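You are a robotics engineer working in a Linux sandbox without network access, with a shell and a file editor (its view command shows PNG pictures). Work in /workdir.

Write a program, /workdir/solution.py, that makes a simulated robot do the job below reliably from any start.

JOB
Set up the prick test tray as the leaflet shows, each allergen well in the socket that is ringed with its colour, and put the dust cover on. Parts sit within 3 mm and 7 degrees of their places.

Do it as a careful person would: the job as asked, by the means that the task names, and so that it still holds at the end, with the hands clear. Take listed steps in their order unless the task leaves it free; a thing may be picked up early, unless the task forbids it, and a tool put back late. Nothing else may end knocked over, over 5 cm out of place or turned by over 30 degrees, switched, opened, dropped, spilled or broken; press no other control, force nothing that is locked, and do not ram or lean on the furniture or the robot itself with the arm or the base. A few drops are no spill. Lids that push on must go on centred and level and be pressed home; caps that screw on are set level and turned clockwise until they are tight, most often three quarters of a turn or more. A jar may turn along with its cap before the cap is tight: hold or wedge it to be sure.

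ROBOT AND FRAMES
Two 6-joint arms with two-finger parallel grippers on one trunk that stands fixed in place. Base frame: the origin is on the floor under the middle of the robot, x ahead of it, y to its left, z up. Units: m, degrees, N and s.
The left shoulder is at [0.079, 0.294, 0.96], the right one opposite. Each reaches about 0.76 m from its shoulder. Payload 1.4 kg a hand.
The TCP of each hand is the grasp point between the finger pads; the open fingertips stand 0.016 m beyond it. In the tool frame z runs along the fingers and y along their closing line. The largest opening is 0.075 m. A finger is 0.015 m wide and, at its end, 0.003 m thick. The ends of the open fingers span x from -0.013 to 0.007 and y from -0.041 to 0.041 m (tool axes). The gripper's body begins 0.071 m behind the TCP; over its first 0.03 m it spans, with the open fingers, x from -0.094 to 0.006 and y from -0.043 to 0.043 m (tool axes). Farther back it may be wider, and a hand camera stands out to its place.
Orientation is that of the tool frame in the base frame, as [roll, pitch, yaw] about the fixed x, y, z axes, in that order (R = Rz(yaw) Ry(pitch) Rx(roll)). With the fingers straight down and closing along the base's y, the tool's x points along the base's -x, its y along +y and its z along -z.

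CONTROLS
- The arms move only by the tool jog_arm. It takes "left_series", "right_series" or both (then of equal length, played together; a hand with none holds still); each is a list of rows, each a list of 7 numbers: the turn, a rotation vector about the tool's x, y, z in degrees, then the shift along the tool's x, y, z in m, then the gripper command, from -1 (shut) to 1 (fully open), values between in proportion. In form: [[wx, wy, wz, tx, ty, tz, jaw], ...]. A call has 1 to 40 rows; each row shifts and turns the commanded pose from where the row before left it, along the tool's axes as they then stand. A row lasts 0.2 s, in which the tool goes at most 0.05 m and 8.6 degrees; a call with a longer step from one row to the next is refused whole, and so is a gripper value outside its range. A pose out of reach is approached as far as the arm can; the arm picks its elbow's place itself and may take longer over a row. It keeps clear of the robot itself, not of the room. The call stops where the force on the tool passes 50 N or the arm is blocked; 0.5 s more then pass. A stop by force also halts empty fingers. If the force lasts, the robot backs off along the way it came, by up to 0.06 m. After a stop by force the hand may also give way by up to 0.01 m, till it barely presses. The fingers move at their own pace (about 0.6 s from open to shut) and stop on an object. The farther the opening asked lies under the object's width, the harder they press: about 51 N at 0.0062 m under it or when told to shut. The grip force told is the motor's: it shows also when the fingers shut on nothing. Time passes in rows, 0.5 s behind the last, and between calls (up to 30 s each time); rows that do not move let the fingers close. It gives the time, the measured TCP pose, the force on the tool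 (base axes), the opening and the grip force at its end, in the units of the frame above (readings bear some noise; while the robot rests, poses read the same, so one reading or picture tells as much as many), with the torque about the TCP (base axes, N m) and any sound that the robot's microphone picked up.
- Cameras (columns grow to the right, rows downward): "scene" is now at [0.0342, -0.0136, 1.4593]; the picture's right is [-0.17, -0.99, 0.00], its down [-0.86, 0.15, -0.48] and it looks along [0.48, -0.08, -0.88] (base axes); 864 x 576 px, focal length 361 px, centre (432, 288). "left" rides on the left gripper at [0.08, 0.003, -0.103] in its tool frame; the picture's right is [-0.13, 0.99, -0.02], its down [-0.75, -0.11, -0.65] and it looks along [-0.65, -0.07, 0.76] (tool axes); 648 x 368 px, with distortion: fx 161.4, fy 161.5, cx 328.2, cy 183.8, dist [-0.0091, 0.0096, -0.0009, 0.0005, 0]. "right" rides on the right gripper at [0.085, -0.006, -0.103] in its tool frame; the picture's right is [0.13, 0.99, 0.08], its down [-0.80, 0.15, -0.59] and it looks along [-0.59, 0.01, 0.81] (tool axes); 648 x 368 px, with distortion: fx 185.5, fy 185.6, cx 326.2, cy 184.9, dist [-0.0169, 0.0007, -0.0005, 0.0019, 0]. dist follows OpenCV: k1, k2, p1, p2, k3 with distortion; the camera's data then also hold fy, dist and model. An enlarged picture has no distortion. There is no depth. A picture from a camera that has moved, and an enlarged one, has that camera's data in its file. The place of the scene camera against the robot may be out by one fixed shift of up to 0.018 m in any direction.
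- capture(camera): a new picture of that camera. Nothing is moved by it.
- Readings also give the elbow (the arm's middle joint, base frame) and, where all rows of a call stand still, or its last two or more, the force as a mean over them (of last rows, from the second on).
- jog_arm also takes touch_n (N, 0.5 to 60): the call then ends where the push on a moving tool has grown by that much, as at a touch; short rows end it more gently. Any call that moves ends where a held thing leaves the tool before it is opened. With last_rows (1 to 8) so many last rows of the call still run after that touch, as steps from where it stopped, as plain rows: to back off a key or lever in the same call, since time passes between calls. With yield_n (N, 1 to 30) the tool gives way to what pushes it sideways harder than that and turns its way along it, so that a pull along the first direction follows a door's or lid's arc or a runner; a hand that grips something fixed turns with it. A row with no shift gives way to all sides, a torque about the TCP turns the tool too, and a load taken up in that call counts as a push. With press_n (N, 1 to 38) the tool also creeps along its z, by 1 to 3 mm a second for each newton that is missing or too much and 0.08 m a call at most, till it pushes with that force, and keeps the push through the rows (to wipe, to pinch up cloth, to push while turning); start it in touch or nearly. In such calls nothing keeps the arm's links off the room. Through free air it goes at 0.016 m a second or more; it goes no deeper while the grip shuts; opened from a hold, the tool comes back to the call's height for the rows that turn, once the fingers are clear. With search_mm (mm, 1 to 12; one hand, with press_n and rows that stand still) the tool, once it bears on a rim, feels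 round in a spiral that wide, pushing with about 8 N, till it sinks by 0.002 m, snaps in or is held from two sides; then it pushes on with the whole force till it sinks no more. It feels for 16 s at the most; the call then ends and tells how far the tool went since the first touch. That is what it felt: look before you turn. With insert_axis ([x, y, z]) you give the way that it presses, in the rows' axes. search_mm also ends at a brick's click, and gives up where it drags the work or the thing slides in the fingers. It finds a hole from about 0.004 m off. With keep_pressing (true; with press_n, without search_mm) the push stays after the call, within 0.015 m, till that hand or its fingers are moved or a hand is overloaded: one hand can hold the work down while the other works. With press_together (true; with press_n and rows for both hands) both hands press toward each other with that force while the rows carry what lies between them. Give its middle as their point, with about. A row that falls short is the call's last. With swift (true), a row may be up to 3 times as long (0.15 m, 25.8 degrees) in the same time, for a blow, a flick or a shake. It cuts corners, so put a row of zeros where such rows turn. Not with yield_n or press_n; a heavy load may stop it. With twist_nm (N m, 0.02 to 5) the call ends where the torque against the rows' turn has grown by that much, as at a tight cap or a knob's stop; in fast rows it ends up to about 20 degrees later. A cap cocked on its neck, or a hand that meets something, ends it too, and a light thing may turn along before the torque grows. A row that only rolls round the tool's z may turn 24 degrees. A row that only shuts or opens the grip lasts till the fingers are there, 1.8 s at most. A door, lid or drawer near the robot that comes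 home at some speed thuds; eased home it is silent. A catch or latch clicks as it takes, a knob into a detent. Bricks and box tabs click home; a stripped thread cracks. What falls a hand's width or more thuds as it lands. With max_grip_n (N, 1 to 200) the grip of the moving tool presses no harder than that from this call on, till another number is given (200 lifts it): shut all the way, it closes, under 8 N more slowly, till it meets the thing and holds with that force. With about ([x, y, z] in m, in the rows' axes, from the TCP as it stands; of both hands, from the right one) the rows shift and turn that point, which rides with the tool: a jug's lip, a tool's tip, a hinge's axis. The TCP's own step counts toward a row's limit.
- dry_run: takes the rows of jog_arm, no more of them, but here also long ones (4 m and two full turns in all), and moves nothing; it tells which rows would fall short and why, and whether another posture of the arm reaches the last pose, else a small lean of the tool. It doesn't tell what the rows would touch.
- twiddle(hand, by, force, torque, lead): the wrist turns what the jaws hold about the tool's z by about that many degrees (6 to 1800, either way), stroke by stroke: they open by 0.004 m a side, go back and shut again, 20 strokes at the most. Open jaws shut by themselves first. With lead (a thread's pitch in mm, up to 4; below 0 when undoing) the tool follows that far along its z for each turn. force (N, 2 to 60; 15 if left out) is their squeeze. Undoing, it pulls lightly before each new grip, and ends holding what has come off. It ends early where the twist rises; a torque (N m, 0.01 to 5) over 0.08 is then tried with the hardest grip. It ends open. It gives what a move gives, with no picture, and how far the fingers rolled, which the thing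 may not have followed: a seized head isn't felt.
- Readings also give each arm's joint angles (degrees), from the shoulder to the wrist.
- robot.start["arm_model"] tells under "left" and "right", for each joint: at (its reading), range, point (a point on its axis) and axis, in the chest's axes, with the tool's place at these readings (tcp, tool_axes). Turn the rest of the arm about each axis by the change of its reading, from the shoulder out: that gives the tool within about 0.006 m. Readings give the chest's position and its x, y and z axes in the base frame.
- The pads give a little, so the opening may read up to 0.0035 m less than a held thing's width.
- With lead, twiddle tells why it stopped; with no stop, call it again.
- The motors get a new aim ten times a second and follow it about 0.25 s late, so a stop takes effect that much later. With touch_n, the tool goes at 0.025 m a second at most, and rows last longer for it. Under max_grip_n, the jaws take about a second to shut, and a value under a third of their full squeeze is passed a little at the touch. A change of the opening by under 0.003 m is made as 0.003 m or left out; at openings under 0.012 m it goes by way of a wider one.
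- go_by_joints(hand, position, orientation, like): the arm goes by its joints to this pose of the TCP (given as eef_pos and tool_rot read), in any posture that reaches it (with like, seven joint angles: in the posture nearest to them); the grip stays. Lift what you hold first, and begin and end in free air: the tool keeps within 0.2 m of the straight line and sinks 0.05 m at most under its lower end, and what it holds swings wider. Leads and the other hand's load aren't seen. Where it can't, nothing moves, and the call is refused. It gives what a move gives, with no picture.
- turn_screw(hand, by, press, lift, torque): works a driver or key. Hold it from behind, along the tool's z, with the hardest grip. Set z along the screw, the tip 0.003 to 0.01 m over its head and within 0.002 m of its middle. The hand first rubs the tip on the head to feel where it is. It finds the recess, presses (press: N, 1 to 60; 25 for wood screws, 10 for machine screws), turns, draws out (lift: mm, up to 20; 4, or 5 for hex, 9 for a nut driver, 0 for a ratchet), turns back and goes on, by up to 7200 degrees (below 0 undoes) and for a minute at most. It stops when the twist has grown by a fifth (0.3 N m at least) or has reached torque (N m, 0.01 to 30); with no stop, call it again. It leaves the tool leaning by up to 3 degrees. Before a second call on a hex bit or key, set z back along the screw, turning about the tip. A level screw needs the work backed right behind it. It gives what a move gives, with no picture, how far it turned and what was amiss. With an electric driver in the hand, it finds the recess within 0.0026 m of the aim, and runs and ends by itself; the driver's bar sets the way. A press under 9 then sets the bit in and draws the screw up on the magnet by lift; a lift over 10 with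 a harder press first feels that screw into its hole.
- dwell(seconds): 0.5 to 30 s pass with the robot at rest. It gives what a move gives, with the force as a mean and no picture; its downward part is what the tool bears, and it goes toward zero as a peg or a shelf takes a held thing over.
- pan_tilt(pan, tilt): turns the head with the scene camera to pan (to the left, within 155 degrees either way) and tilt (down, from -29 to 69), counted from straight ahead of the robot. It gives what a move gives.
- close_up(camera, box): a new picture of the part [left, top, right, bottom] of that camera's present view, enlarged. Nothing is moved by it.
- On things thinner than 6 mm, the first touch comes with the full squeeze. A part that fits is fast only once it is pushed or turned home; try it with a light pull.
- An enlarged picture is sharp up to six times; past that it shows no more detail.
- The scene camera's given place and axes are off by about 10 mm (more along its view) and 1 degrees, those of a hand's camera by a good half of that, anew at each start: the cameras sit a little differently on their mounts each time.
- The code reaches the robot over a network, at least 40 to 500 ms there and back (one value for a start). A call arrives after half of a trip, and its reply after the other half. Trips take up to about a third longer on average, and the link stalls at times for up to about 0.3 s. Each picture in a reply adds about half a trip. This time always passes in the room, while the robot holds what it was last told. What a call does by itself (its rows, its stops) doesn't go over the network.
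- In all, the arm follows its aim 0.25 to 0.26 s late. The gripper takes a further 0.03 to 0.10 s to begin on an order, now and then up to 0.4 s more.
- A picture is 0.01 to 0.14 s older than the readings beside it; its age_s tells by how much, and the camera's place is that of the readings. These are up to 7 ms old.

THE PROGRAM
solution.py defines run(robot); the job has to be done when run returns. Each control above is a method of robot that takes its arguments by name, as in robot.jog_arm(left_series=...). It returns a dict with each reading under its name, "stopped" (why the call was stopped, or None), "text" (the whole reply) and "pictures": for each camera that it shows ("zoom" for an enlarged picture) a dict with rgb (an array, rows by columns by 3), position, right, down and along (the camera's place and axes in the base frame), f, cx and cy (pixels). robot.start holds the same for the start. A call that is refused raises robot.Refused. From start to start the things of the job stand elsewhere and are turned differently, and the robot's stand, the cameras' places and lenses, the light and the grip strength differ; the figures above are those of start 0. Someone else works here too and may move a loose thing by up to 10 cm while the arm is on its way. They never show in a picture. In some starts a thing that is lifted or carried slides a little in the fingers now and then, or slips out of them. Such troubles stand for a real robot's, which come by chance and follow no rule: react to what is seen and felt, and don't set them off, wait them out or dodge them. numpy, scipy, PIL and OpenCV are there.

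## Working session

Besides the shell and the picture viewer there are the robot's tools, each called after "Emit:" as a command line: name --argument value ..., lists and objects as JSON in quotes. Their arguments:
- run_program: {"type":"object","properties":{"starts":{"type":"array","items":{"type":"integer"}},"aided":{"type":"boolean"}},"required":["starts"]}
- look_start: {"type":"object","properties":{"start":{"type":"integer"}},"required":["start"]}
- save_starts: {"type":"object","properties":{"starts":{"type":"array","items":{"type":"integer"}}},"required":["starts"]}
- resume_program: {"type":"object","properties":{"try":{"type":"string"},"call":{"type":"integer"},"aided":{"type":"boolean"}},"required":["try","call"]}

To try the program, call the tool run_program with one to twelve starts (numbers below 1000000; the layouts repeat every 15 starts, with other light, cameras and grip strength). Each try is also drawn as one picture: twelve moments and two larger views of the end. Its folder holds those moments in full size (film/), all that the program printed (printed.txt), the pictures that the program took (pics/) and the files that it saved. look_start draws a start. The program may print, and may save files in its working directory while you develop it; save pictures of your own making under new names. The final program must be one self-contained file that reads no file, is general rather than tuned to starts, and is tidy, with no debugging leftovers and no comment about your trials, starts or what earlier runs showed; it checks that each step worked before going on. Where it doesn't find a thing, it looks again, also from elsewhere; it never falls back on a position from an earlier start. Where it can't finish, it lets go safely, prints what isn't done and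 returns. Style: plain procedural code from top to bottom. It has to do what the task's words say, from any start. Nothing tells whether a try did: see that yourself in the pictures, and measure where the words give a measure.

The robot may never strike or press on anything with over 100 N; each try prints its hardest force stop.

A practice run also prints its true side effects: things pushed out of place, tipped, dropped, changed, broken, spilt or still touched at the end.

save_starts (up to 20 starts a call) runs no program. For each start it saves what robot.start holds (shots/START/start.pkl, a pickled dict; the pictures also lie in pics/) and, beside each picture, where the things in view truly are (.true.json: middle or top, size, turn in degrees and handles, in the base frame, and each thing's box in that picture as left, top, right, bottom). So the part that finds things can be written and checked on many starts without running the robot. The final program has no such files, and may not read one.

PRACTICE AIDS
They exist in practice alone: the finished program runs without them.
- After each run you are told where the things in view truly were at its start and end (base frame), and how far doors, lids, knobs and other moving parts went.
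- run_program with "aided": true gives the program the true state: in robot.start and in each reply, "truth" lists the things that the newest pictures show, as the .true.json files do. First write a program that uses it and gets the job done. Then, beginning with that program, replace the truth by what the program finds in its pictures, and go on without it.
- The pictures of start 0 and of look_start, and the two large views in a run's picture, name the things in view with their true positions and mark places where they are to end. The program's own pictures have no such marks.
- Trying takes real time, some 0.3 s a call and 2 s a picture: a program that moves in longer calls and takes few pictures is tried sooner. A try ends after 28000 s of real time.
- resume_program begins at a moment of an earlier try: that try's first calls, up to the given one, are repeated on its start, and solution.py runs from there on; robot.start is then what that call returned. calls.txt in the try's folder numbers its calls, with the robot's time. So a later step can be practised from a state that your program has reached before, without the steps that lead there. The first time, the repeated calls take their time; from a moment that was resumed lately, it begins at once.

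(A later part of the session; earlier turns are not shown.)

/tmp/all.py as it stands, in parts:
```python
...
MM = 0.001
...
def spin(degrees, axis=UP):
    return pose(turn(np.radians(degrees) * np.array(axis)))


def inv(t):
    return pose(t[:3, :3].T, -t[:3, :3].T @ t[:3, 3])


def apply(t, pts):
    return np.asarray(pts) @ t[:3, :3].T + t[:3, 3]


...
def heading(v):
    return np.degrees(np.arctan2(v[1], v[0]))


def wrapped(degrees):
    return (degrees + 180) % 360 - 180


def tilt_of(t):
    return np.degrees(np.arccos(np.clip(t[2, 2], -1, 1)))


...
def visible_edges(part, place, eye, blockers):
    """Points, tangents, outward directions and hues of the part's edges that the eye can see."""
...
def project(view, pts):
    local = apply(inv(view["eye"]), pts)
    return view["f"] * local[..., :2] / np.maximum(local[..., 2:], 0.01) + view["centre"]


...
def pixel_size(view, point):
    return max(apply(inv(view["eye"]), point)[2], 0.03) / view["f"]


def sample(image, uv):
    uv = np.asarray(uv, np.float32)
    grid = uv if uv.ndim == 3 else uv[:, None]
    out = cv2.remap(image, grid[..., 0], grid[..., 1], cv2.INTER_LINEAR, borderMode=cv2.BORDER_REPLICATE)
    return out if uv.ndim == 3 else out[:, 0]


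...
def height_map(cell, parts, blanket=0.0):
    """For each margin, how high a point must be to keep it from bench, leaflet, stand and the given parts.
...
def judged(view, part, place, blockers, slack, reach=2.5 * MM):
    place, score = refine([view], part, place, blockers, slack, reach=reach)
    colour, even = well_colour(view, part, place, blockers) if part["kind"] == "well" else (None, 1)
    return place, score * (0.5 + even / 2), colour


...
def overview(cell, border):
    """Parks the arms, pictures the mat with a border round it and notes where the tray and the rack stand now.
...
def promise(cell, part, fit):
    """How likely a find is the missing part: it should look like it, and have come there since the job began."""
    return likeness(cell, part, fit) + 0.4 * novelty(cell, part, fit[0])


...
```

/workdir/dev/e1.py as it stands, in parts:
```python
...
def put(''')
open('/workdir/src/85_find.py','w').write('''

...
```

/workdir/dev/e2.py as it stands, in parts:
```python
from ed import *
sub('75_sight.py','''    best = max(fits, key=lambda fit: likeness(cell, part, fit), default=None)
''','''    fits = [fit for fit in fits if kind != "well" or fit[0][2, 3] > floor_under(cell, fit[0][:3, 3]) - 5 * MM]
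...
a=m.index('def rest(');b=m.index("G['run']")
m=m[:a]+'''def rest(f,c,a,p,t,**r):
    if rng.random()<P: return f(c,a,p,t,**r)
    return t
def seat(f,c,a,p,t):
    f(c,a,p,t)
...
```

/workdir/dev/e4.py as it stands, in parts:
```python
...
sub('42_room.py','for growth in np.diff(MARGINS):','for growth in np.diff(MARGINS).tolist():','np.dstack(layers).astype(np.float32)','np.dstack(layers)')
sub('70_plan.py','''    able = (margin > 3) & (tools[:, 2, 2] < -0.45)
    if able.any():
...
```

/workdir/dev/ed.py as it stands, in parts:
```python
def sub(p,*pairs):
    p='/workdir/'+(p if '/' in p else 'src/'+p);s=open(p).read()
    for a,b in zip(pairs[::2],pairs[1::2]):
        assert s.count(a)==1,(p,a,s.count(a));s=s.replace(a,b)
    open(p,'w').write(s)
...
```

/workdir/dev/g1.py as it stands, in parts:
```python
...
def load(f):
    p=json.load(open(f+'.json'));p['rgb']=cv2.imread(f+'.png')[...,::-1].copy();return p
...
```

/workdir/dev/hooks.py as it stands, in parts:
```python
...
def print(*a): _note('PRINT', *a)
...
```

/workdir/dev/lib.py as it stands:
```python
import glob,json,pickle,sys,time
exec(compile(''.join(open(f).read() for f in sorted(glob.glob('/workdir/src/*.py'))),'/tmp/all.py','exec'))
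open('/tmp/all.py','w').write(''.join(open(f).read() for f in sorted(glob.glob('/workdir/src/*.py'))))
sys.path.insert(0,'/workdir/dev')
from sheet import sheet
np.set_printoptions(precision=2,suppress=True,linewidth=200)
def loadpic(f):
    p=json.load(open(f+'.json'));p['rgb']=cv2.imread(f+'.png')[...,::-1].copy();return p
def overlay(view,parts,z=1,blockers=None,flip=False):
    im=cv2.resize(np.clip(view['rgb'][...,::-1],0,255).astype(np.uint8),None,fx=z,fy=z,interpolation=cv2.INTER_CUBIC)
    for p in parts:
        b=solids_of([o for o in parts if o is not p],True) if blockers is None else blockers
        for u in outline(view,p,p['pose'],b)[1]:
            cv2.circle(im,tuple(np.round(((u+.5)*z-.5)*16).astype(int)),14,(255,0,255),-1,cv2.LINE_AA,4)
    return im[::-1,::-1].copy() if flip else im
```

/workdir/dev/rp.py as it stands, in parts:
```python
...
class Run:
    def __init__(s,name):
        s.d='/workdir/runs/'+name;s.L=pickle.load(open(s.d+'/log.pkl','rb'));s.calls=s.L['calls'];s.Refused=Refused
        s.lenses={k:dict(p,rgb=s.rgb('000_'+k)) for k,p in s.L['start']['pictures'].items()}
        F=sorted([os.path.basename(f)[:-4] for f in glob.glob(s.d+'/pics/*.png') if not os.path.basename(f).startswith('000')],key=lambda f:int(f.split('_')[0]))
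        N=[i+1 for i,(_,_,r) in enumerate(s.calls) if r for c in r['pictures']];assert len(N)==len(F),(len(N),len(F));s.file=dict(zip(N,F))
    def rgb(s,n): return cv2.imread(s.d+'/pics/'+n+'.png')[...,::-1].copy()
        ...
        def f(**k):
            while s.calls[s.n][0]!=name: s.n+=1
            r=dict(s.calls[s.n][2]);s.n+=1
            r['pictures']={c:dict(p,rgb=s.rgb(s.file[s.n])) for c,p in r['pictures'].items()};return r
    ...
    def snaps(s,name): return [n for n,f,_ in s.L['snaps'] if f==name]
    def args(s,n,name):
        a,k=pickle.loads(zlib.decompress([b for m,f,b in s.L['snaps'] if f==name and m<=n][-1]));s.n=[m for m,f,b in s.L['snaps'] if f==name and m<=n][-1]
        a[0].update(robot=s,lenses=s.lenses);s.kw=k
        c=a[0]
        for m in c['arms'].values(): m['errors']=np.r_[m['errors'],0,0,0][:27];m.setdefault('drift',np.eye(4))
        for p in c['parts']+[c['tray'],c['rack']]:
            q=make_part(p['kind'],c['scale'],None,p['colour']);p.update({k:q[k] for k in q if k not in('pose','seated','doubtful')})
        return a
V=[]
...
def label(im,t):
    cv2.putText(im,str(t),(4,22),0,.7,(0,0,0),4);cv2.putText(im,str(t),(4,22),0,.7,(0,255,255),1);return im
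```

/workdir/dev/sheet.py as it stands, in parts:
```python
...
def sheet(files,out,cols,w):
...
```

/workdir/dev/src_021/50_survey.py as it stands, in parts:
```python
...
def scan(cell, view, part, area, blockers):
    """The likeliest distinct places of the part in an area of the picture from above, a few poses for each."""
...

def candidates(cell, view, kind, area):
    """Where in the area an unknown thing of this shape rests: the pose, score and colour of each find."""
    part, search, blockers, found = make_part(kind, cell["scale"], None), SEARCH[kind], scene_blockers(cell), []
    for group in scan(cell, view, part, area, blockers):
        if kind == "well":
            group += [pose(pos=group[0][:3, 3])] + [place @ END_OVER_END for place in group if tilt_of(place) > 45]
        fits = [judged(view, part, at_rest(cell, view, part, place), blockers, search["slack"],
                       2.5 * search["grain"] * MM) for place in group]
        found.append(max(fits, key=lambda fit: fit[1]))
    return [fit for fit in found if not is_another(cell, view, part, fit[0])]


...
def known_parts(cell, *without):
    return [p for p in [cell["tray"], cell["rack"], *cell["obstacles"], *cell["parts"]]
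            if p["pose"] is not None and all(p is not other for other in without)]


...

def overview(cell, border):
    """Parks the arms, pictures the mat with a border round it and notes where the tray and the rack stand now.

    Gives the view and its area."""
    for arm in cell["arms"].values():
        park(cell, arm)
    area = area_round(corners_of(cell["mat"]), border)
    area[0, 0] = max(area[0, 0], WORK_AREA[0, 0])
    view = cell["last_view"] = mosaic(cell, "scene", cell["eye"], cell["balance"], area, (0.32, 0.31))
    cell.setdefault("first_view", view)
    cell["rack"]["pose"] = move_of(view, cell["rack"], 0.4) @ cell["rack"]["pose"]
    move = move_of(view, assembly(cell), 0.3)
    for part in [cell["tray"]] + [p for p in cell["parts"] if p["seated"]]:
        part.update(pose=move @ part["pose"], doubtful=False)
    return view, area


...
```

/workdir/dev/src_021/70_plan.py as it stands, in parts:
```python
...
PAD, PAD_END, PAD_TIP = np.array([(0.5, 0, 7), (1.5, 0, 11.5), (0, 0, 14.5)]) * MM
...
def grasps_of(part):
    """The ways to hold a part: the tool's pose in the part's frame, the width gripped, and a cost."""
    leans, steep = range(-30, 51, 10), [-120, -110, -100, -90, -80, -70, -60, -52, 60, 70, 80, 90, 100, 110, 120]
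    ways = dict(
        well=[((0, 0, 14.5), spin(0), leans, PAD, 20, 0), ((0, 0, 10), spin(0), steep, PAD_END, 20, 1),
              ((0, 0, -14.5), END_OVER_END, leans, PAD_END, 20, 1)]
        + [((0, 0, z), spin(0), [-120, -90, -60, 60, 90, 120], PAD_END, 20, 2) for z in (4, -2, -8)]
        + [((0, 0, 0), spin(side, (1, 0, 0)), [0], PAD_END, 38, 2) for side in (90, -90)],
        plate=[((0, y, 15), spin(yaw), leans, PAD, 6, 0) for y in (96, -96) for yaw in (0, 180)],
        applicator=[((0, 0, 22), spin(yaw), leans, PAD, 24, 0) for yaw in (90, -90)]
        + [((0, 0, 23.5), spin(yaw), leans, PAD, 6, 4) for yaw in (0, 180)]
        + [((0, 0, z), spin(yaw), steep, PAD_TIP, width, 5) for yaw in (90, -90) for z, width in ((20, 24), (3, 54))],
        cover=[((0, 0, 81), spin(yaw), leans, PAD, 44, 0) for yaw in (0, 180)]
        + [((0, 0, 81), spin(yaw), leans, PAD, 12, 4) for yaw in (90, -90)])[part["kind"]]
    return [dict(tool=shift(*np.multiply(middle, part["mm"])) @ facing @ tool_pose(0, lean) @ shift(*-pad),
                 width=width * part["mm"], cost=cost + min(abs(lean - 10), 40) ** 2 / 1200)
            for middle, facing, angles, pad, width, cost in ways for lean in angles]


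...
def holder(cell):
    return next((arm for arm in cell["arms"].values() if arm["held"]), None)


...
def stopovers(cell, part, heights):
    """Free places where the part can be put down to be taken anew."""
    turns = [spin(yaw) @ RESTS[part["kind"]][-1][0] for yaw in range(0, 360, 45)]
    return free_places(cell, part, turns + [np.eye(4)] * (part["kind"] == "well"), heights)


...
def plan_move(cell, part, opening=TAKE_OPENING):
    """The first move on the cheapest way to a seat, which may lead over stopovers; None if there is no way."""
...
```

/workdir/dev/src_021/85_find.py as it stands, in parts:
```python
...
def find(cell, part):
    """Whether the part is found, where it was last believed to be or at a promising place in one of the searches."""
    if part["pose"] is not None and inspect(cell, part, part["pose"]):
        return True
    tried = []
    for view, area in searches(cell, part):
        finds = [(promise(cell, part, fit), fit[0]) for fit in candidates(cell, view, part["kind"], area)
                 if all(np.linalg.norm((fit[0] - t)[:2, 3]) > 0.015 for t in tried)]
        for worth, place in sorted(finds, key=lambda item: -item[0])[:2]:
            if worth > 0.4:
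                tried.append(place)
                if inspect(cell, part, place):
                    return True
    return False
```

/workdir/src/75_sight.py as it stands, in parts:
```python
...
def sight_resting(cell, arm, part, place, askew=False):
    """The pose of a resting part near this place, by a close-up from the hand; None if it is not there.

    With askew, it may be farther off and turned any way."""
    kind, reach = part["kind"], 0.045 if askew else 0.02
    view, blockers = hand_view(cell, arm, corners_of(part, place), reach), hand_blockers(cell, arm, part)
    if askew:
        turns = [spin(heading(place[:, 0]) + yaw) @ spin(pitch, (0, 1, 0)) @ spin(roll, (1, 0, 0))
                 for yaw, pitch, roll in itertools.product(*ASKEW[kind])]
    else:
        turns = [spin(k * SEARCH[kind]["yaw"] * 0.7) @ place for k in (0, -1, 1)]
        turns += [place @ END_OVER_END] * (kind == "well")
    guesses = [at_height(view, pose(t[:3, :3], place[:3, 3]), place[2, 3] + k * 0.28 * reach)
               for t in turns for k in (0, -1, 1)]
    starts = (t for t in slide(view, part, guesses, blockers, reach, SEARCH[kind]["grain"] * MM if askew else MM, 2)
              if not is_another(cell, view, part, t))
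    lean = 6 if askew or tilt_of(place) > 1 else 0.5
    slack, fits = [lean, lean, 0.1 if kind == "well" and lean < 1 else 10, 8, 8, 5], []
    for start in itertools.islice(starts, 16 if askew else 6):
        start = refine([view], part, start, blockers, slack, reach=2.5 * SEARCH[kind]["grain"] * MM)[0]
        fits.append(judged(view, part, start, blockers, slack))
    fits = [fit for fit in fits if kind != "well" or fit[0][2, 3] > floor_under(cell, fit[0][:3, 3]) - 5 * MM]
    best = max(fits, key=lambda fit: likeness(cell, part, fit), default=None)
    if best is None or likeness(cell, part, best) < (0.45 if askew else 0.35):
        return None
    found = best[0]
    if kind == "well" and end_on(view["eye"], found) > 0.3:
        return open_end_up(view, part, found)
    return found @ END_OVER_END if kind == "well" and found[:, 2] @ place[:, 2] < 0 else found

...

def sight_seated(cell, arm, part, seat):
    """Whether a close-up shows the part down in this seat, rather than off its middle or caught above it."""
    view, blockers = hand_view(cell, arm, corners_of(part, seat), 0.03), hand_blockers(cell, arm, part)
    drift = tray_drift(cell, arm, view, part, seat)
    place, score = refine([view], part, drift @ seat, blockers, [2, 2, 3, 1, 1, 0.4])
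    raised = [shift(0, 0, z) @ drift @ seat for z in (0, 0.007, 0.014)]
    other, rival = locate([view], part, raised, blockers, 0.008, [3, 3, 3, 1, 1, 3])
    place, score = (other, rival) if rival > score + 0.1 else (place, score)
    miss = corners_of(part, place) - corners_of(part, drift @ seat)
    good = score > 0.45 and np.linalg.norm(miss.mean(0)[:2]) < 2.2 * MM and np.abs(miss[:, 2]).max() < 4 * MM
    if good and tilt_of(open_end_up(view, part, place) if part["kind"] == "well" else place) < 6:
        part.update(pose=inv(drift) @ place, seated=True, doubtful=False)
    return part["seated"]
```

```bash
cd /workdir/dev; cat show.py; sed -n '48,143p' ../src/20_shapes.py; sed -n '1,/^def /p' ../src/50_survey.py
```

```text
# show.py run n1 n2 ... : overlay (last fit) for sight_* whose picture is call n ; n suffixed r = raw picture
from rp import *
R=Run(sys.argv[1]);ims=[]
for w in sys.argv[2:]:
    if '_' in w: R=Run(w);continue
    n=int(w.rstrip('r'))
    if w.endswith('r'): ims.append(label(np.ascontiguousarray(cv2.resize(R.rgb(R.file[n]),(648,368))[...,::-1]),n));continue
    name=[f for m,f,_ in R.L['snaps'] if m<n and f.startswith('sight')][-1];a,k=R.args(n-1,name),R.kw;cell,arm=a[:2];V.clear()
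    try: r=getattr(lib,name)(*a,**k)
    except Mishap: r=None
    v=V[0];T=true_tool(arm)
    if name=='sight_hold': ps=[dict(arm['held'],pose=T@arm['hold'])]
    elif name=='sight_resting': ps=[dict(a[2],pose=a[3] if r is None else r)]
    else: ps=[dict(a[2],pose=arm['drift']@(a[2]['pose'] if r else a[3]))]
    ims.append(label(overlay(v,ps,1),n))
sheet(ims,'/tmp/a.png',2 if len(ims)<5 else 3,560 if len(ims)<5 else 460)
def block_corners(x, y, half_x, half_y, low, high):
    return np.array(list(itertools.product((x - half_x, x + half_x), (y - half_y, y + half_y), (low, high))), float)


def spokes(count):
    a = (np.arange(count) + 0.5) * 2 * np.pi / count
    return np.c_[np.cos(a), np.sin(a), np.zeros(count)]


def edge_rows(points, tangent, face_a, face_b, colour):
    """Edge samples, one a row: point, tangent, the normals of the two faces that meet there, hue."""
    return np.hstack([points] + [np.broadcast_to(v, (len(points), np.shape(v)[-1]))
                                 for v in (tangent, face_a, face_b, hue_of(colour))])


def block_edges(block, spacing):
    corners = block_corners(*block[:6])
    middle, half, axes = corners.mean(0), np.ptp(corners, axis=0) / 2, np.eye(3)
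    rows = []
    for k, sign_a, sign_b in itertools.product(range(3), (-1, 1), (-1, 1)):
        count = int(min(2 * half[k] / spacing, 6 + half[k] / spacing))
        along = ((np.arange(count) + 0.5) * 2 / max(count, 1) - 1) * (half[k] - 1)
        a, b = sign_a * axes[k - 1], sign_b * axes[k - 2]
        rows.append(edge_rows(middle + (a + b) * half + along[:, None] * axes[k], axes[k], a, b, block[6]))
    return rows


def circle_edges(centre, radius, face_a, face_b, colour, count):
    """A level circle; the faces' normals are given as (outward, up)."""
    out = spokes(count)
    return edge_rows(out * radius + centre, np.cross(UP, out),
                     unit(out * face_a[0] + UP * face_a[1]), unit(out * face_b[0] + UP * face_b[1]), colour)


def make_part(kind, scale, place, colour=None):
    """A thing of the kit with its edges and its solids in its own frame."""
    if kind == "well":
        faces = [(a[1] - b[1], b[0] - a[0]) for a, b in zip(WELL_PROFILE, WELL_PROFILE[1:])]
        rows = [circle_edges((0, 0, z), r, a, b, WELL_COLOURS.get(colour, GREY), 32)
                for (r, z), a, b in zip(WELL_PROFILE[1:], faces, faces[1:])]
        corners = [np.vstack([spokes(12) * r + UP * z for r, z in WELL_PROFILE[2:-1]])]
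    else:
        spacing = dict(tray=8, plate=5, applicator=2, cover=3, rack=6).get(kind, 14)
        rows = [row for block in BLOCKS[kind] for row in block_edges(block, spacing)]
        corners = [block_corners(*block[:6]) for block in BLOCKS[kind]]
    if kind == "tray":
        rows += [circle_edges((x, y, 0), RING_R, (0.1, 1), (0.1, 1), WELL_COLOURS.get(name, GREY), 24)
                 for (x, y), name in zip(SOCKETS, colour or [None] * 10) if name != "white"]
    if kind == "plate":
        rows += [circle_edges((x, y, 0), PLATE_HOLE_R, (-0.1, 1), (-0.1, 1), BLUE, 20) for x, y in SOCKETS]
    edges = np.vstack(rows)
    edges[:, :3] *= scale * MM
    corners = [c * scale * MM for c in corners]
    return dict(kind=kind, colour=colour, pose=place, mm=scale * MM, edges=edges, corners=corners,
                solids=[planes_of(c) for c in corners], seated=False, doubtful=False)


def solids_of(parts, opaque=False):
    """The parts' solids in the base frame; with opaque, without the clear shell of the cover."""
    return [placed(planes, part["pose"]) for part in parts
            for planes in part["solids"][int(opaque and part["kind"] == "cover"):]]


def hidden(eye, pts, solids, margin):
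    """Which points have one of the solids, grown by the margin, between them and the eye."""
    out, ways = np.zeros(len(pts), bool), (pts - eye).T
    for planes in solids:
        at_eye = planes[:, :3] @ eye + planes[:, 3] - margin
        rate = planes[:, :3] @ ways + 1e-12
        cross = -at_eye[:, None] / rate
        enter = np.where(rate < 0, cross, 0).max(0)
        leave = np.where(rate > 0, cross, 1).min(0)
        out |= (enter < np.minimum(leave, 1)) & (leave > 0)
    return out


def visible_edges(part, place, eye, blockers):
    """Points, tangents, outward directions and hues of the part's edges that the eye can see."""
    edges, mm = part["edges"], part["mm"]
    local = apply(inv(place), eye)
    view = unit(local - edges[:, :3])
    facing = np.sort([(edges[:, k:k + 3] * view).sum(1) for k in (6, 9)], axis=0)
    edges = edges[(facing[1] > 0.1) & ((facing[0] < 0.02) | (facing[0] > 0.25))]
    edges = edges[~hidden(local, edges[:, :3], part["solids"], -0.3 * MM)]
    if part["kind"] == "well" and np.hypot(*local[:2]) > 15 * mm:
        towards, spread = np.arctan2(local[1], local[0]), np.arccos(10 * mm / np.hypot(*local[:2]))
        heights = np.linspace(-15, 14, 14)[:, None] * UP
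        for out in [np.array([np.cos(a), np.sin(a), 0]) for a in (towards - spread, towards + spread)]:
            colour = WELL_COLOURS.get(part["colour"], GREY)
            edges = np.vstack([edges, edge_rows((out * 10 + heights) * mm, UP, out, out, colour)])
    outward = edges[:, 6:9] + edges[:, 9:12]
    flat = (edges[:, 6:9] == edges[:, 9:12]).all(1)
    outward[flat, 2] = 0
    pts, rot = apply(place, edges[:, :3]), place[:3, :3]
    seen = ~hidden(eye, pts + unit(eye - pts) * 4 * MM, blockers, 1.0 * MM)
    return pts[seen], edges[seen, 3:6] @ rot.T, outward[seen] @ rot.T, edges[seen, 12:]


# ---------------------------------------------------------------- finding things with the scene camera

WORK_AREA = np.array([(0.13, -0.55), (0.78, 0.6)])
BENCH_GUESS = 0.77
LYING, END_OVER_END = spin(90, (0, 1, 0)), spin(180, (1, 0, 0))
# The ways in which a thing can rest: its tilt, its height over the floor, the turn after which it looks alike.
RESTS = dict(well=[(np.eye(4), 19, 1), (LYING, 10, 180)], plate=[(np.eye(4), 17.9, 180)],
             applicator=[(np.eye(4), 0, 180), (spin(90, (1, 0, 0)), 4.8, 360)], cover=[(np.eye(4), 0, 180)])
# How to search for it: at which level over the mat, in which steps of yaw, in tiles of which size and at which
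# grain (in millimetres), how many finds to examine, and the slack of their fit.
SEARCH = dict(well=dict(level=19, yaw=15, tile=80, grain=0.9, count=70, slack=[0.2, 0.2, 10, 5, 5, 0.2]),
              plate=dict(level=18, yaw=3, tile=300, grain=2.2, count=3, slack=[3, 3, 5, 10, 10, 5]),
              applicator=dict(level=26, yaw=12, tile=160, grain=1.2, count=12, slack=[3, 3, 10, 5, 5, 0.5]),
              cover=dict(level=0, yaw=4, tile=110, grain=2.5, count=4, slack=[0.1, 0.1, 5, 10, 10, 0.1]))


def enlarged(cell, camera, eye, pts):
```

```bash
cd /workdir/dev; cat ../src/30_vision.py
```

```text
# ---------------------------------------------------------------- fitting shapes to pictures

def camera_pose(pic):
    u, _, vt = np.linalg.svd(np.array([pic["right"], pic["down"], pic["along"]]).T)
    return pose(u @ vt, pic["position"])


def make_view(pic, eye, balance=1.0):
    """A white-balanced picture together with the pose from which it is believed to be taken."""
    rgb = cv2.GaussianBlur(pic["rgb"].astype(np.float32), (0, 0), 0.8) * np.float32(balance)
    return dict(rgb=rgb, eye=eye, f=pic["f"], centre=np.array([pic["cx"], pic["cy"]]) - 0.5)


def project(view, pts):
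    local = apply(inv(view["eye"]), pts)
    return view["f"] * local[..., :2] / np.maximum(local[..., 2:], 0.01) + view["centre"]


def rays(view, uv):
    flat = (np.asarray(uv) - view["centre"]) / view["f"]
    return np.concatenate([flat, np.ones_like(flat[..., :1])], -1) @ view["eye"][:3, :3].T


def on_level(view, uv, height):
    way = rays(view, uv)
    return view["eye"][:3, 3] + way * (height - view["eye"][2, 3]) / way[..., 2:]


def pixel_size(view, point):
    return max(apply(inv(view["eye"]), point)[2], 0.03) / view["f"]


def sample(image, uv):
    uv = np.asarray(uv, np.float32)
    grid = uv if uv.ndim == 3 else uv[:, None]
    out = cv2.remap(image, grid[..., 0], grid[..., 1], cv2.INTER_LINEAR, borderMode=cv2.BORDER_REPLICATE)
    return out if uv.ndim == 3 else out[:, 0]


def inside(view, uv, border=3):
    return ((uv > border) & (uv < np.array(view["rgb"].shape[1::-1]) - 1 - border)).all(-1)


def outline(view, part, place, blockers):
    """The part's visible edge samples: points, pixels, outward normals in the picture, hues."""
    pts, tangents, outward, hues = visible_edges(part, place, view["eye"][:3, 3], blockers)
    uv = project(view, pts)
    normals = unit(project(view, pts + 1e-5 * tangents) - uv)[:, ::-1] * [-1, 1]
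    normals[((project(view, pts + 1e-5 * outward) - uv) * normals).sum(1) < 0] *= -1
    keep = inside(view, uv)
    return pts[keep], uv[keep], normals[keep], hues[keep]


def find_edges(view, uv, normals, hues, reach):
    """For each sample, the distance in pixels to the likeliest edge along its normal, and its strength."""
    step = max(0.5, reach / 16)
    steps = np.arange(-reach - step, reach + 1.5 * step, step)
    line = uv[:, None] + steps[:, None] * normals[:, None]
    across, along = normals[:, None], normals[:, None, ::-1] * [-1, 1]
    inner, outer = (sum(sample(view["rgb"], line + side * across + k * along) for k in (-1.5, 0, 1.5)) / 3
                    for side in (-0.8, 0.8))
    level = (inner + outer).mean(1, keepdims=True) / 2 + 25
    strength = np.linalg.norm((outer - inner) / level, axis=2)
    slant = np.linalg.norm((sample(view["rgb"], line + 1.6 * along) - sample(view["rgb"], line - 1.6 * along))
                           / level, axis=2) / 2
    coloured = np.linalg.norm(hues, axis=1, keepdims=True) > 0.3
    match = (hue_of(sample(view["rgb"], line - 2.5 * across)) * unit(hues)[:, None]).sum(2)
    worth = np.maximum(strength - slant, 0) * np.where(coloured, np.clip(1.6 * match, 0.15, 1), 1)
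    peak = (strength[:, 1:-1] >= strength[:, :-2]) & (strength[:, 1:-1] > strength[:, 2:])
    worth = worth[:, 1:-1] * peak
    best = np.argmax(np.sqrt(worth) * np.exp(-0.7 * (steps[1:-1] / reach) ** 2), 1)
    row = np.arange(len(uv))
    a, b, c = (strength[row, best + k] for k in range(3))
    return steps[best + 1] + step * np.clip((a - c) / (2 * (a - 2 * b + c) - 1e-9), -1, 1), worth[row, best]


def edge_planes(view, part, place, blockers, reach):
    """Each edge sample should lie in the plane through the eye and the edge found for it.

    Rows: point, plane normal, plane offset, tolerance, weight."""
    pts, uv, normals, hues = outline(view, part, place, blockers)
    if len(pts) == 0:
        return np.zeros((0, 9))
    size = pixel_size(view, pts.mean(0))
    found, worth = find_edges(view, uv, normals, hues, max(reach / size, 2.0))
    uv = uv + found[:, None] * normals
    planes = unit(np.cross(rays(view, uv), rays(view, uv + normals[:, ::-1] * [-1, 1])))
    tolerance = np.full(len(pts), np.hypot(0.45 * size, 0.15 * MM))
    return np.c_[pts, planes, planes @ view["eye"][:3, 3], tolerance, np.clip((worth - 0.008) / 0.03, 0, 1)]


def refine(views, part, place, blockers, slack, axes=np.eye(3), prior=None, reach=2.5 * MM):
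    """Pulls the pose onto the edges in the views. Gives the pose and the share of its edges that are met.

    slack: how far the pose may be from the prior, in degrees about and millimetres along the given axes."""
    prior = place if prior is None else prior
    stiff = np.kron(np.eye(2), axes.T) / np.r_[np.radians(slack[:3]), np.array(slack[3:]) * MM][:, None]
    stiff = 6 * stiff.T @ stiff
    for share in (1, 0.8, 0.5, 0.4, 0.4):
        rows = np.vstack([edge_planes(view, part, place, blockers, max(reach * share, MM)) for view in views])
        if len(rows) < 12:
            return place, 0.0
        local, planes, (height, tolerance, weight) = apply(inv(place), rows[:, :3]), rows[:, 3:6], rows[:, 6:].T
        for width in (4, 3, 2, 1.5, 1.5):
            pts = apply(place, local)
            miss = ((pts * planes).sum(1) - height) / tolerance
            slope = np.c_[np.cross(pts - place[:3, 3], planes), planes] / tolerance[:, None]
            trust = weight / (1 + (miss / max(1.5, width * share * 1.5)) ** 2) ** 2
            place = nudged(place, np.linalg.solve((slope.T * trust) @ slope + stiff,
                                                  -(slope.T * trust) @ miss + stiff @ offset(place, prior)))
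    return place, float((weight * np.exp(-(miss / 2.5) ** 2)).sum() / (len(rows) + 8))


def features(rgb):
    """Edge direction (as a doubled angle, so without sign) and hue at each pixel."""
    level = np.log(rgb + 25)
    gx, gy = (cv2.Sobel(level, cv2.CV_32F, *order) / 8 for order in ((1, 0), (0, 1)))
    doubled = np.stack([(gx * gx - gy * gy).sum(2), 2 * (gx * gy).sum(2)], -1)
    doubled /= (gx * gx + gy * gy).sum(2)[..., None] + 0.0008
    return np.dstack([cv2.GaussianBlur(doubled, (0, 0), 0.8), hue_of(rgb)]).astype(np.float32)


def stencil(uv, normals, hues):
    """The features that edge samples expect, as a small picture, with the pixel of its top left corner."""
    corner = np.floor(uv.min(0)).astype(int) - 3
    out = np.zeros((*(np.ceil(uv.max(0)).astype(int) + 4 - corner)[::-1], 4), np.float32)
    x, y = np.round(uv - corner).astype(int).T
    np.add.at(out[..., :2], (y, x), np.c_[normals[:, 0] ** 2 - normals[:, 1] ** 2, 2 * normals.prod(1)])
    x, y = np.round(uv - 1.5 * normals - corner).astype(int).T
    np.add.at(out[..., 2:], (y, x), 0.6 * hues)
    return out / (len(uv) + 20), corner


def slide(view, part, guesses, blockers, reach, grain=1.0 * MM, peaks=1):
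    """Slides the outline of each guessed pose over the picture. Gives the best places of each, best first."""
    size = pixel_size(view, guesses[0][:3, 3])
    zoom = min(1.0, size / grain)
    field = features(cv2.resize(view["rgb"], None, fx=zoom, fy=zoom, interpolation=cv2.INTER_AREA))
    span = int(reach / size * zoom) + 1
    field = np.pad(field, ((span + 6, span + 6), (span + 6, span + 6), (0, 0)))
    found = []
    for guess in guesses:
        pts, uv, normals, hues = outline(view, part, guess, blockers)
        if len(pts) < 12:
            continue
        shape, (x, y) = stencil((uv + 0.5) * zoom - 0.5 + 6, normals, hues)
        window = field[y:y + shape.shape[0] + 2 * span, x:x + shape.shape[1] + 2 * span]
        scores = cv2.matchTemplate(window, shape, cv2.TM_CCORR)
        tops = np.argwhere(scores == cv2.dilate(scores, np.ones((9, 9))))
        for top in tops[np.argsort(-scores[tuple(tops.T)])[:peaks]]:
            step = view["eye"][:3, :2] @ (top[::-1] - span) / zoom * pixel_size(view, pts.mean(0))
            found.append((scores[tuple(top)], shift(*step) @ guess))
    return [place for _, place in sorted(found, key=lambda item: -item[0])]


def locate(views, part, guesses, blockers, reach, slack, axes=np.eye(3), tries=3, grain=1.0 * MM):
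    """The best fit near any of the guessed poses, and its share of edges met."""
    starts = slide(views[0], part, guesses, blockers, reach, grain)[:tries]
    fits = [refine(views, part, start, blockers, slack, axes, reach=2.5 * grain) for start in starts]
    return max(fits, key=lambda fit: fit[1], default=(guesses[0], 0.0))
```

```bash
cd /workdir/dev; for s in 7 8 12 14; do echo -n "$s: "; grep -A6 FAULT ../runs/022_start$s/log.txt | grep "FAULT\|INSPECT" | awk '{printf "%s %s %s; ", $1,$2,$3}'; echo; done; python3 - <<'E'
from rp import *
ims=[]
for s in (2,7,8,12,13,14):
    R=Run('022_start%d'%s);L=R.L['lines']
    for i,l in enumerate(L):
        if 'FAULT' in l:
            n=int([m for m in L[i:] if 'INSPECT' in m][0].split()[0]);im=R.rgb(R.file[n])[...,::-1];h=300;im=cv2.resize(im,(int(im.shape[1]*h/im.shape[0]),h))
            o=np.zeros((h,520,3),np.uint8);o[:,:im.shape[1]]=im[:,:520];ims.append(label(o,'%d:%d'%(s,n)))
sheet(ims,'/tmp/a.png',3,480)
E
```

```text
7: 363 FAULT applicator; 371 INSPECT appl=0.59; 483 FAULT applicator; 491 INSPECT appl=0.75; 526 FAULT cover; 534 INSPECT cove=0.79; 
8: 353 FAULT applicator; 361 INSPECT appl=0.84; 429 FAULT applicator; 437 INSPECT appl=0.67; 
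12: 311 FAULT applicator; 319 INSPECT appl=0.58; 379 FAULT applicator; 387 INSPECT appl=0.74; 695 FAULT cover; 703 INSPECT cove=0.78; 
14: 336 FAULT applicator; 344 INSPECT appl=0.56; 433 FAULT applicator; 441 INSPECT appl=0.69; 
```

View /tmp/a.png

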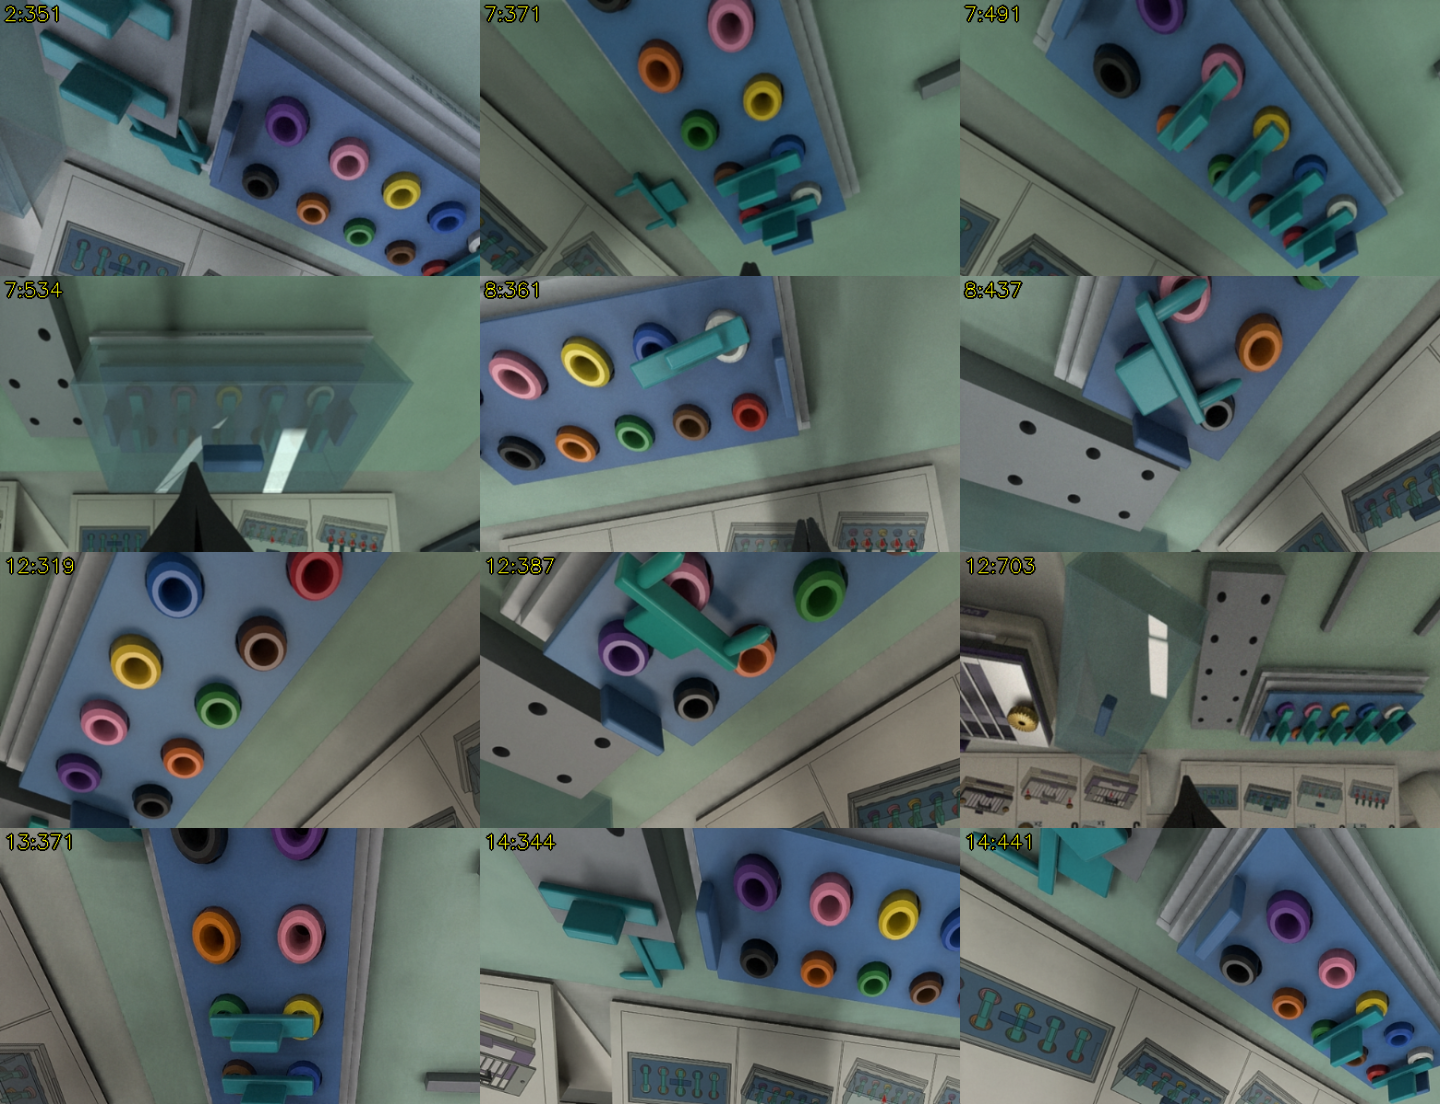

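```bash
cd /workdir/dev; ls -d ../runs/01[3-9]* ../runs/021* | wc -l; grep -h "slipped\|slid in" ../runs/01[2-9]*/log.txt ../runs/021*/log.txt | awk '{print ($4=="well:"?"well":$3), ($0~/slipped/?"out":"slid")}' | sort | uniq -c; cat > teal.py <<'E'
from rp import *
def teal(rgb):
    v=np.log(rgb+8);return np.clip((v[...,1:].min(-1)-v[...,0]-.3)/.15,0,1)*np.clip((.3-np.abs(v[...,1]-v[...,2]))/.1,0,1)
for d in sorted(glob.glob('/workdir/runs/0[12][8912]_start*')):
    if not os.path.exists(d+'/log.pkl') or d[14:17] in('011','012'): continue
    try: R=Run(d[14:])
    except AssertionError: continue
    o=[]
    for name in('sight_resting','sight_seated'):
        for n in R.snaps(name)[::-1]:
            a=R.args(n,name)
            if a[2]['kind']=='applicator' and tilt_of(a[3])<1: break
        else: continue
        V.clear();r=getattr(lib,name)(*a,**R.kw);v=V[0];T=r if name=='sight_resting' else a[1]['drift']@a[3]
        if T is None: continue
        c=np.log(sample(v['rgb'],project(v,apply(T,np.array([(x,0,z) for x in(-8,0,8) for z in(5,12,20)]+[(20,0,3),(-20,0,3)])*a[2]['mm'])))+8)
        o+=[np.median(c[:,1:].min(1)-c[:,0]),np.median(c[:,1]-c[:,2])]
    if not o: continue
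    a=R.args(R.snaps('overview')[1],'overview');v,_=overview(*a);P=[p for p in a[0]['parts'] if p['kind']=='applicator']
    c=np.log(sample(v['rgb'],project(v,np.vstack([apply(p['pose'],np.array([(0,0,20),(18,0,4),(-18,0,4),(0,0,8)])*p['mm']) for p in P])))+8);o+=[np.median(c[:,1:].min(1)-c[:,0]),np.median(c[:,1]-c[:,2])]
    print(d[14:].replace('_start',':'),(np.array(o)*100).round().astype(int).tolist(),end=' ')
E
python3 teal.py
```

```text
49
      1 cover: slid
      1 plate: out
      3 well out
      6 well slid
018:11 [84, -1, 115, -3, 76, -1] 018:13 [85, -6, 115, -11, 61, -5] 018:14 [87, -1, 118, -7, 74, -3] 018:3 [91, -1, 124, -3, 83, -2] 018:4 [86, -1, 106, -3, 69, 0] 018:5 [86, 4, 116, 3, 68, 3] 018:7 [97, -3, 137, -6, 82, -3] 019:0 [83, -1, 112, -7, 64, -2] 019:1 [94, -5, 128, -8, 84, -3] 019:10 [82, -5, 112, -7, 59, -4] 019:12 [76, 7, 112, 5, 78, 6] 019:2 [80, -4, 110, -7, 72, -4] 019:6 [83, 1, 111, -1, 85, 1] 019:8 [70, -2, 93, -9, 76, -4] 019:9 [76, -8, 101, -13, 65, -8] 021:18 [96, 7, 130, 8, 87, 7] 021:22 [88, -1, 124, -2, 71, -1] 021:24 [95, 3, 125, 2, 73, 3] 021:27 [96, -6, 127, -9, 88, -5] 021:29 [85, 0, 82, -1, 59, -1] 021:36 [81, -6, 95, -6, 77, -6] 021:40 [90, 2, 130, 2, 66, 3] 021:45 [91, 0, 96, 0, 64, -1] 022:12 [83, 6, 88, 0, 78, 6] 022:13 [80, -6, 104, -11, 61, -5] 022:14 [71, 0, 120, -5, 76, -3] 022:2 [62, -3, 95, -6, 72, -4] 022:7 [97, -4, 144, -6, 82, -3] 022:8 [64, -2, 100, -6, 76, -4] 
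```

```bash
cd /workdir/dev; python3 - <<'E'
from ed import *
sub('50_survey.py','''def candidates(cell, view, kind, area):''','''def teal_only(cell, view, part):
    """The view with everything turned grey, but for what has the applicators' colour and is no other applicator."""
    red, green, blue = np.moveaxis(np.log(view["rgb"] + 8), -1, 0)
    share = np.clip(np.minimum(np.minimum(green, blue) - red - 0.33, 0.28 - np.abs(green - blue)) / 0.12, 0, 1)
    for other in [p for p in known_parts(cell, part) if p["kind"] == "applicator"]:
        for corners in other["corners"]:
            grown = apply(other["pose"], corners + 2 * MM * np.sign(corners - corners.mean(0)))
            cv2.fillConvexPoly(share, cv2.convexHull(project(view, grown).astype(np.int32)), 0)
    return dict(view, rgb=150 + (view["rgb"] - 150) * share[..., None])


def candidates(cell, view, kind, area):''','''    for group in scan(cell, view, part, area, blockers):
''','''    view = teal_only(cell, view, part) if kind == "applicator" else view
    for group in scan(cell, view, part, area, blockers):
''')
sub('75_sight.py','''    if askew:
        turns =''','''    lean = 6 if askew or tilt_of(place) > 1 else 0.5
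    view = teal_only(cell, view, part) if kind == "applicator" and lean > 1 else view
    if askew:
        turns =''','''    lean = 6 if askew or tilt_of(place) > 1 else 0.5
    slack, fits''','''    slack, fits''')
E
sh build.sh; cat > a1.py <<'E'
from rp import *
ims=[];S=[];oj=lib.judged
def j(*a,**k):
    r=oj(*a,**k);S.append((r[1],r[0],a[0]));return r
lib.judged=j
for w in sys.argv[1:]:
    if '_' in w: R=Run(w);nm=w[9:];continue
    n=int(w);a=R.args(n-1,'sight_resting');V.clear();S.clear();t=time.time();r=sight_resting(*a,**R.kw)
    s,T,v=max(S,key=lambda x:x[0]) if S else (0,a[3],V[0])
    im=overlay(dict(v,rgb=(v['rgb']*2+V[0]['rgb'])/3),[dict(a[2],pose=T)],1);c=project(v,T[:3,3]);h=int(.05/pixel_size(v,T[:3,3]))
    im=cv2.resize(cv2.getRectSubPix(im,(2*h,2*h),tuple(map(float,c))),(280,280));ims.append(label(im,'%s:%d %.2f t%d %.0fs'%(nm,n,s,tilt_of(T),time.time()-t)))
sheet(ims,'/tmp/a.png',5,280)
E
python3 a1.py 022_start2 351 022_start7 371 491 022_start8 361 437 022_start12 319 387 022_start13 371 022_start14 344 441; python3 -c "
import pickle;L=pickle.load(open('/workdir/runs/022_start8/log.pkl','rb'));print([x for x in L['calls'][436][2]['truth'] if 'applic' in x['name']][-1])"
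```

```text
1845 solution.py
{'name': 'twin applicator', 'centre': [0.507, 0.147, 0.787], 'size': [0.01, 0.053, 0.048], 'yaw': -170.0, 'tilt': 91, 'foot_top_z': [0.78, 0.794]}
```

View /tmp/a.png

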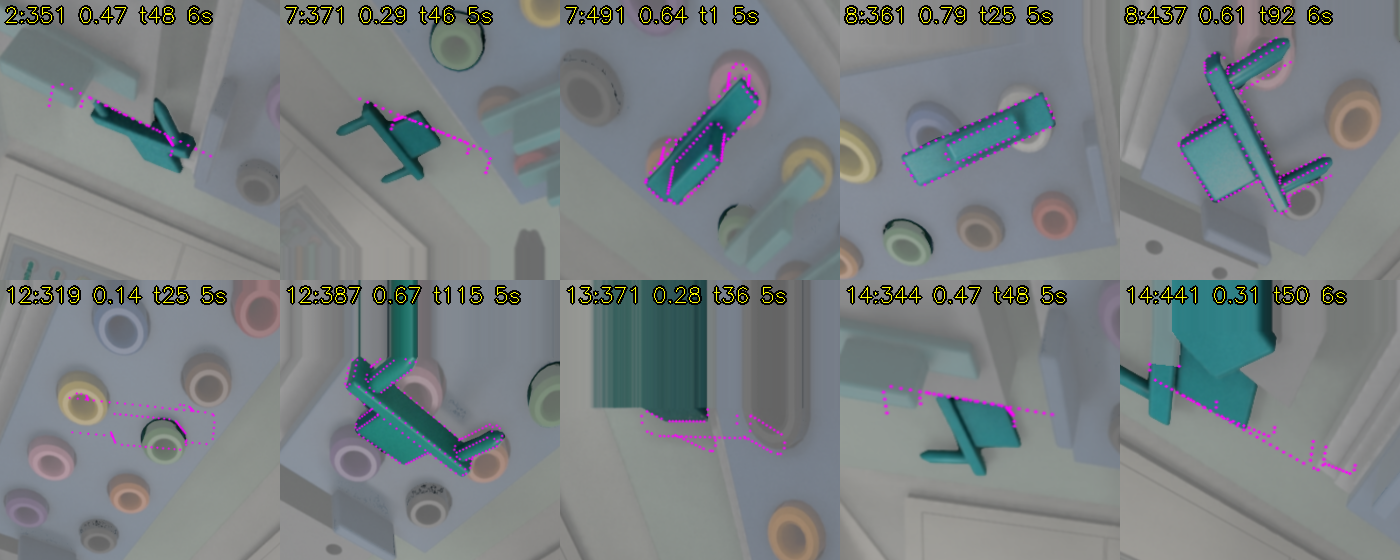

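```bash
cd /workdir/dev; cat > a2.py <<'E'
from rp import *
ims=[]
for d in sys.argv[1:]:
    R=Run(d);done=[]
    for n in R.snaps('overview'):
        a=R.args(n,'overview');cell=a[0];P=[p for p in cell['parts'] if p['kind']=='applicator']
        if not P or sum(p['pose'] is None for p in P) not in(1,2): continue
        lib.park=lambda *a:0
        v,area=overview(*a);tr=[x for x in R.calls[R.n-1][2]['truth'] if 'applic' in x['name'] and x.get('tilt',0)>10]
        tr=tr or [x for k in range(n,R.n) for x in R.calls[k][2].get('truth',[]) if 'applic' in x['name'] and x.get('tilt',0)>10][-1:]
        key=str([np.round(x['centre'],2) for x in tr])
        if key in done: continue
        done.append(key);p=[p for p in P if p['pose'] is None][0]
        F=sorted([(promise(cell,p,f),f[1],f[0]) for f in candidates(cell,v,'applicator',area)],key=lambda x:-x[0])
        print(d[9:],n,[(x['centre'],x['tilt']) for x in tr],['%.2f/%.2f %s t%d'%(w,s,(T[:3,3]*1000).round(),tilt_of(T)) for w,s,T in F[:2]])
        if tr:
            im=overlay(v,[dict(p,pose=T) for _,_,T in F[:1]],1);c=project(v,np.array(tr[0]['centre']));ims.append(label(cv2.resize(cv2.getRectSubPix(im,(200,200),tuple(map(float,c))),(280,280)),'%s:%d'%(d[9:],n)))
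sheet(ims,'/tmp/a.png',5,280)
E
python3 a2.py 022_start{2,7,12,13,14}
```

```text
2 362 [([0.523, -0.127, 0.767], 106)] ['0.27/0.27 [ 517. -122.  754.] t2', '0.19/0.19 [ 488. -144.  785.] t89']
7 400 [([0.511, -0.032, 0.761], 95)] ['0.81/0.81 [508. -32. 764.] t92', '0.37/0.37 [497. -12. 764.] t90']
13 433 [([0.494, -0.179, 0.759], 104)] ['0.32/0.32 [ 512. -179.  742.] t91', '0.28/0.28 [ 497. -166.  737.] t2']
14 395 [([0.57, -0.104, 0.76], 95)] ['0.67/0.67 [ 568. -106.  762.] t92', '0.27/0.27 [ 563. -126.  762.] t90']
```

View /tmp/a.png

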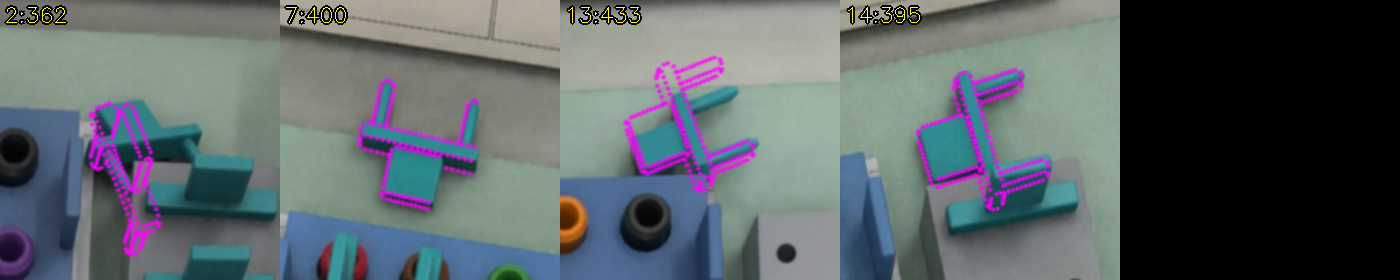

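```bash
cd /workdir/dev; python3 - <<'E'
from ed import *
sub('70_plan.py','''        + [((0, 0, z), spin(yaw), steep, PAD_TIP, width, 5) for yaw in (90, -90) for z, width in ((20, 24), (3, 54))],
''','''        + [((0, 0, z), spin(yaw), steep, PAD_TIP, width, 5) for yaw in (90, -90) for z, width in ((20, 24), (3, 54))]
        + [((0, 0, 13.2), spin(yaw) @ spin(side, (1, 0, 0)), [-20, 0, 20], PAD_TIP, 27, 5)
           for yaw in (0, 180) for side in (90, -90)]
        + [((x, 0, 3), spin(yaw), range(0, 360, 30), PAD_END, 10, 6) for yaw in (0, 180) for x in (-19, 19)],
''')
sub('75_sight.py','''        fits.append(judged(view, part, start, blockers, slack))
''','''        found, score, colour = judged(view, part, start, blockers, slack)
        shown, whole = (len(visible_edges(part, found, view["eye"][:3, 3], solids)[0]) for solids in (blockers, []))
        fits.append((found, score * min(2 * shown / whole, 1), colour))
''')
sub('85_find.py',"worth > 0.4","worth > 0.33")
E
sh build.sh; cat > a3.py <<'E'
from rp import *
def tp(T):
    psi=heading(T[:3,1])-90;f=spin(psi)[:3,0];return '%d/%d'%(wrapped(psi),round(np.degrees(np.arctan2(T[:3,2]@f,-T[2,2]))))
for d in sys.argv[1:]:
    R=Run(d);o=[]
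    for n in R.snaps('plan_move'):
        cell,p=R.args(n,'plan_move')[:2]
        if p['kind']!='applicator' or holder(cell): continue
        for m in cell['arms'].values(): m['tried']=[]
        p['pose']=stopovers(cell,p,height_map(cell,known_parts(cell,p)))[n%9];s=''
        for _ in range(4):
            t=time.time();m=plan_move(cell,p)
            if m is None: s+='NO';break
            if m['final']: s+=m['arm']['side'][0]+tp(m['target']@m['grasp']['tool'])+'w%d'%(m['grasp']['width']*1000)+'@%d'%round(apply(inv(cell['tray']['pose']),m['target'][:3,3])[1]/.034);break
            s+='S';p['pose']=m['rest']
        o.append(s)
    print(d[-7:],' '.join(o),'%.0fs'%(time.time()-t))
E
timeout 570 python3 a3.py 019_start{0,2,6,8,9,10} 018_start{7,13}
```

```text
1850 solution.py
_start0 Sl-81/60w22@1 l-81/60w22@1 Sl-81/60w51@0 NO NO 2s
_start2 r87/60w23@-1 Sl-92/60w23@0 Sl-92/60w53@1 Sl-92/60w53@1 NO 2s
_start6 Sl-94/60w22@1 l-94/60w22@1 Sl-94/60w22@-1 l-94/60w22@-1 NO 2s
_start8 l-75/60w23@1 Sl-75/60w23@0 Sl-75/60w23@0 NO NO 1s
_start9 Sl-88/60w23@1 Sl-88/60w52@1 Sl-88/60w52@0 NO NO 2s
start10 Sl-83/60w23@1 Sl-83/60w23@0 Sl-83/60w23@-1 l-83/60w23@-1 NO 2s
_start7 l-98/60w51@2 l-98/60w51@0 Sl-98/60w51@0 NO NO 2s
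start13 Sl-89/60w22@1 l-89/60w51@1 Sl-89/60w51@0 Sr90/60w22@-1 Sr90/60w22@-2 2s
```

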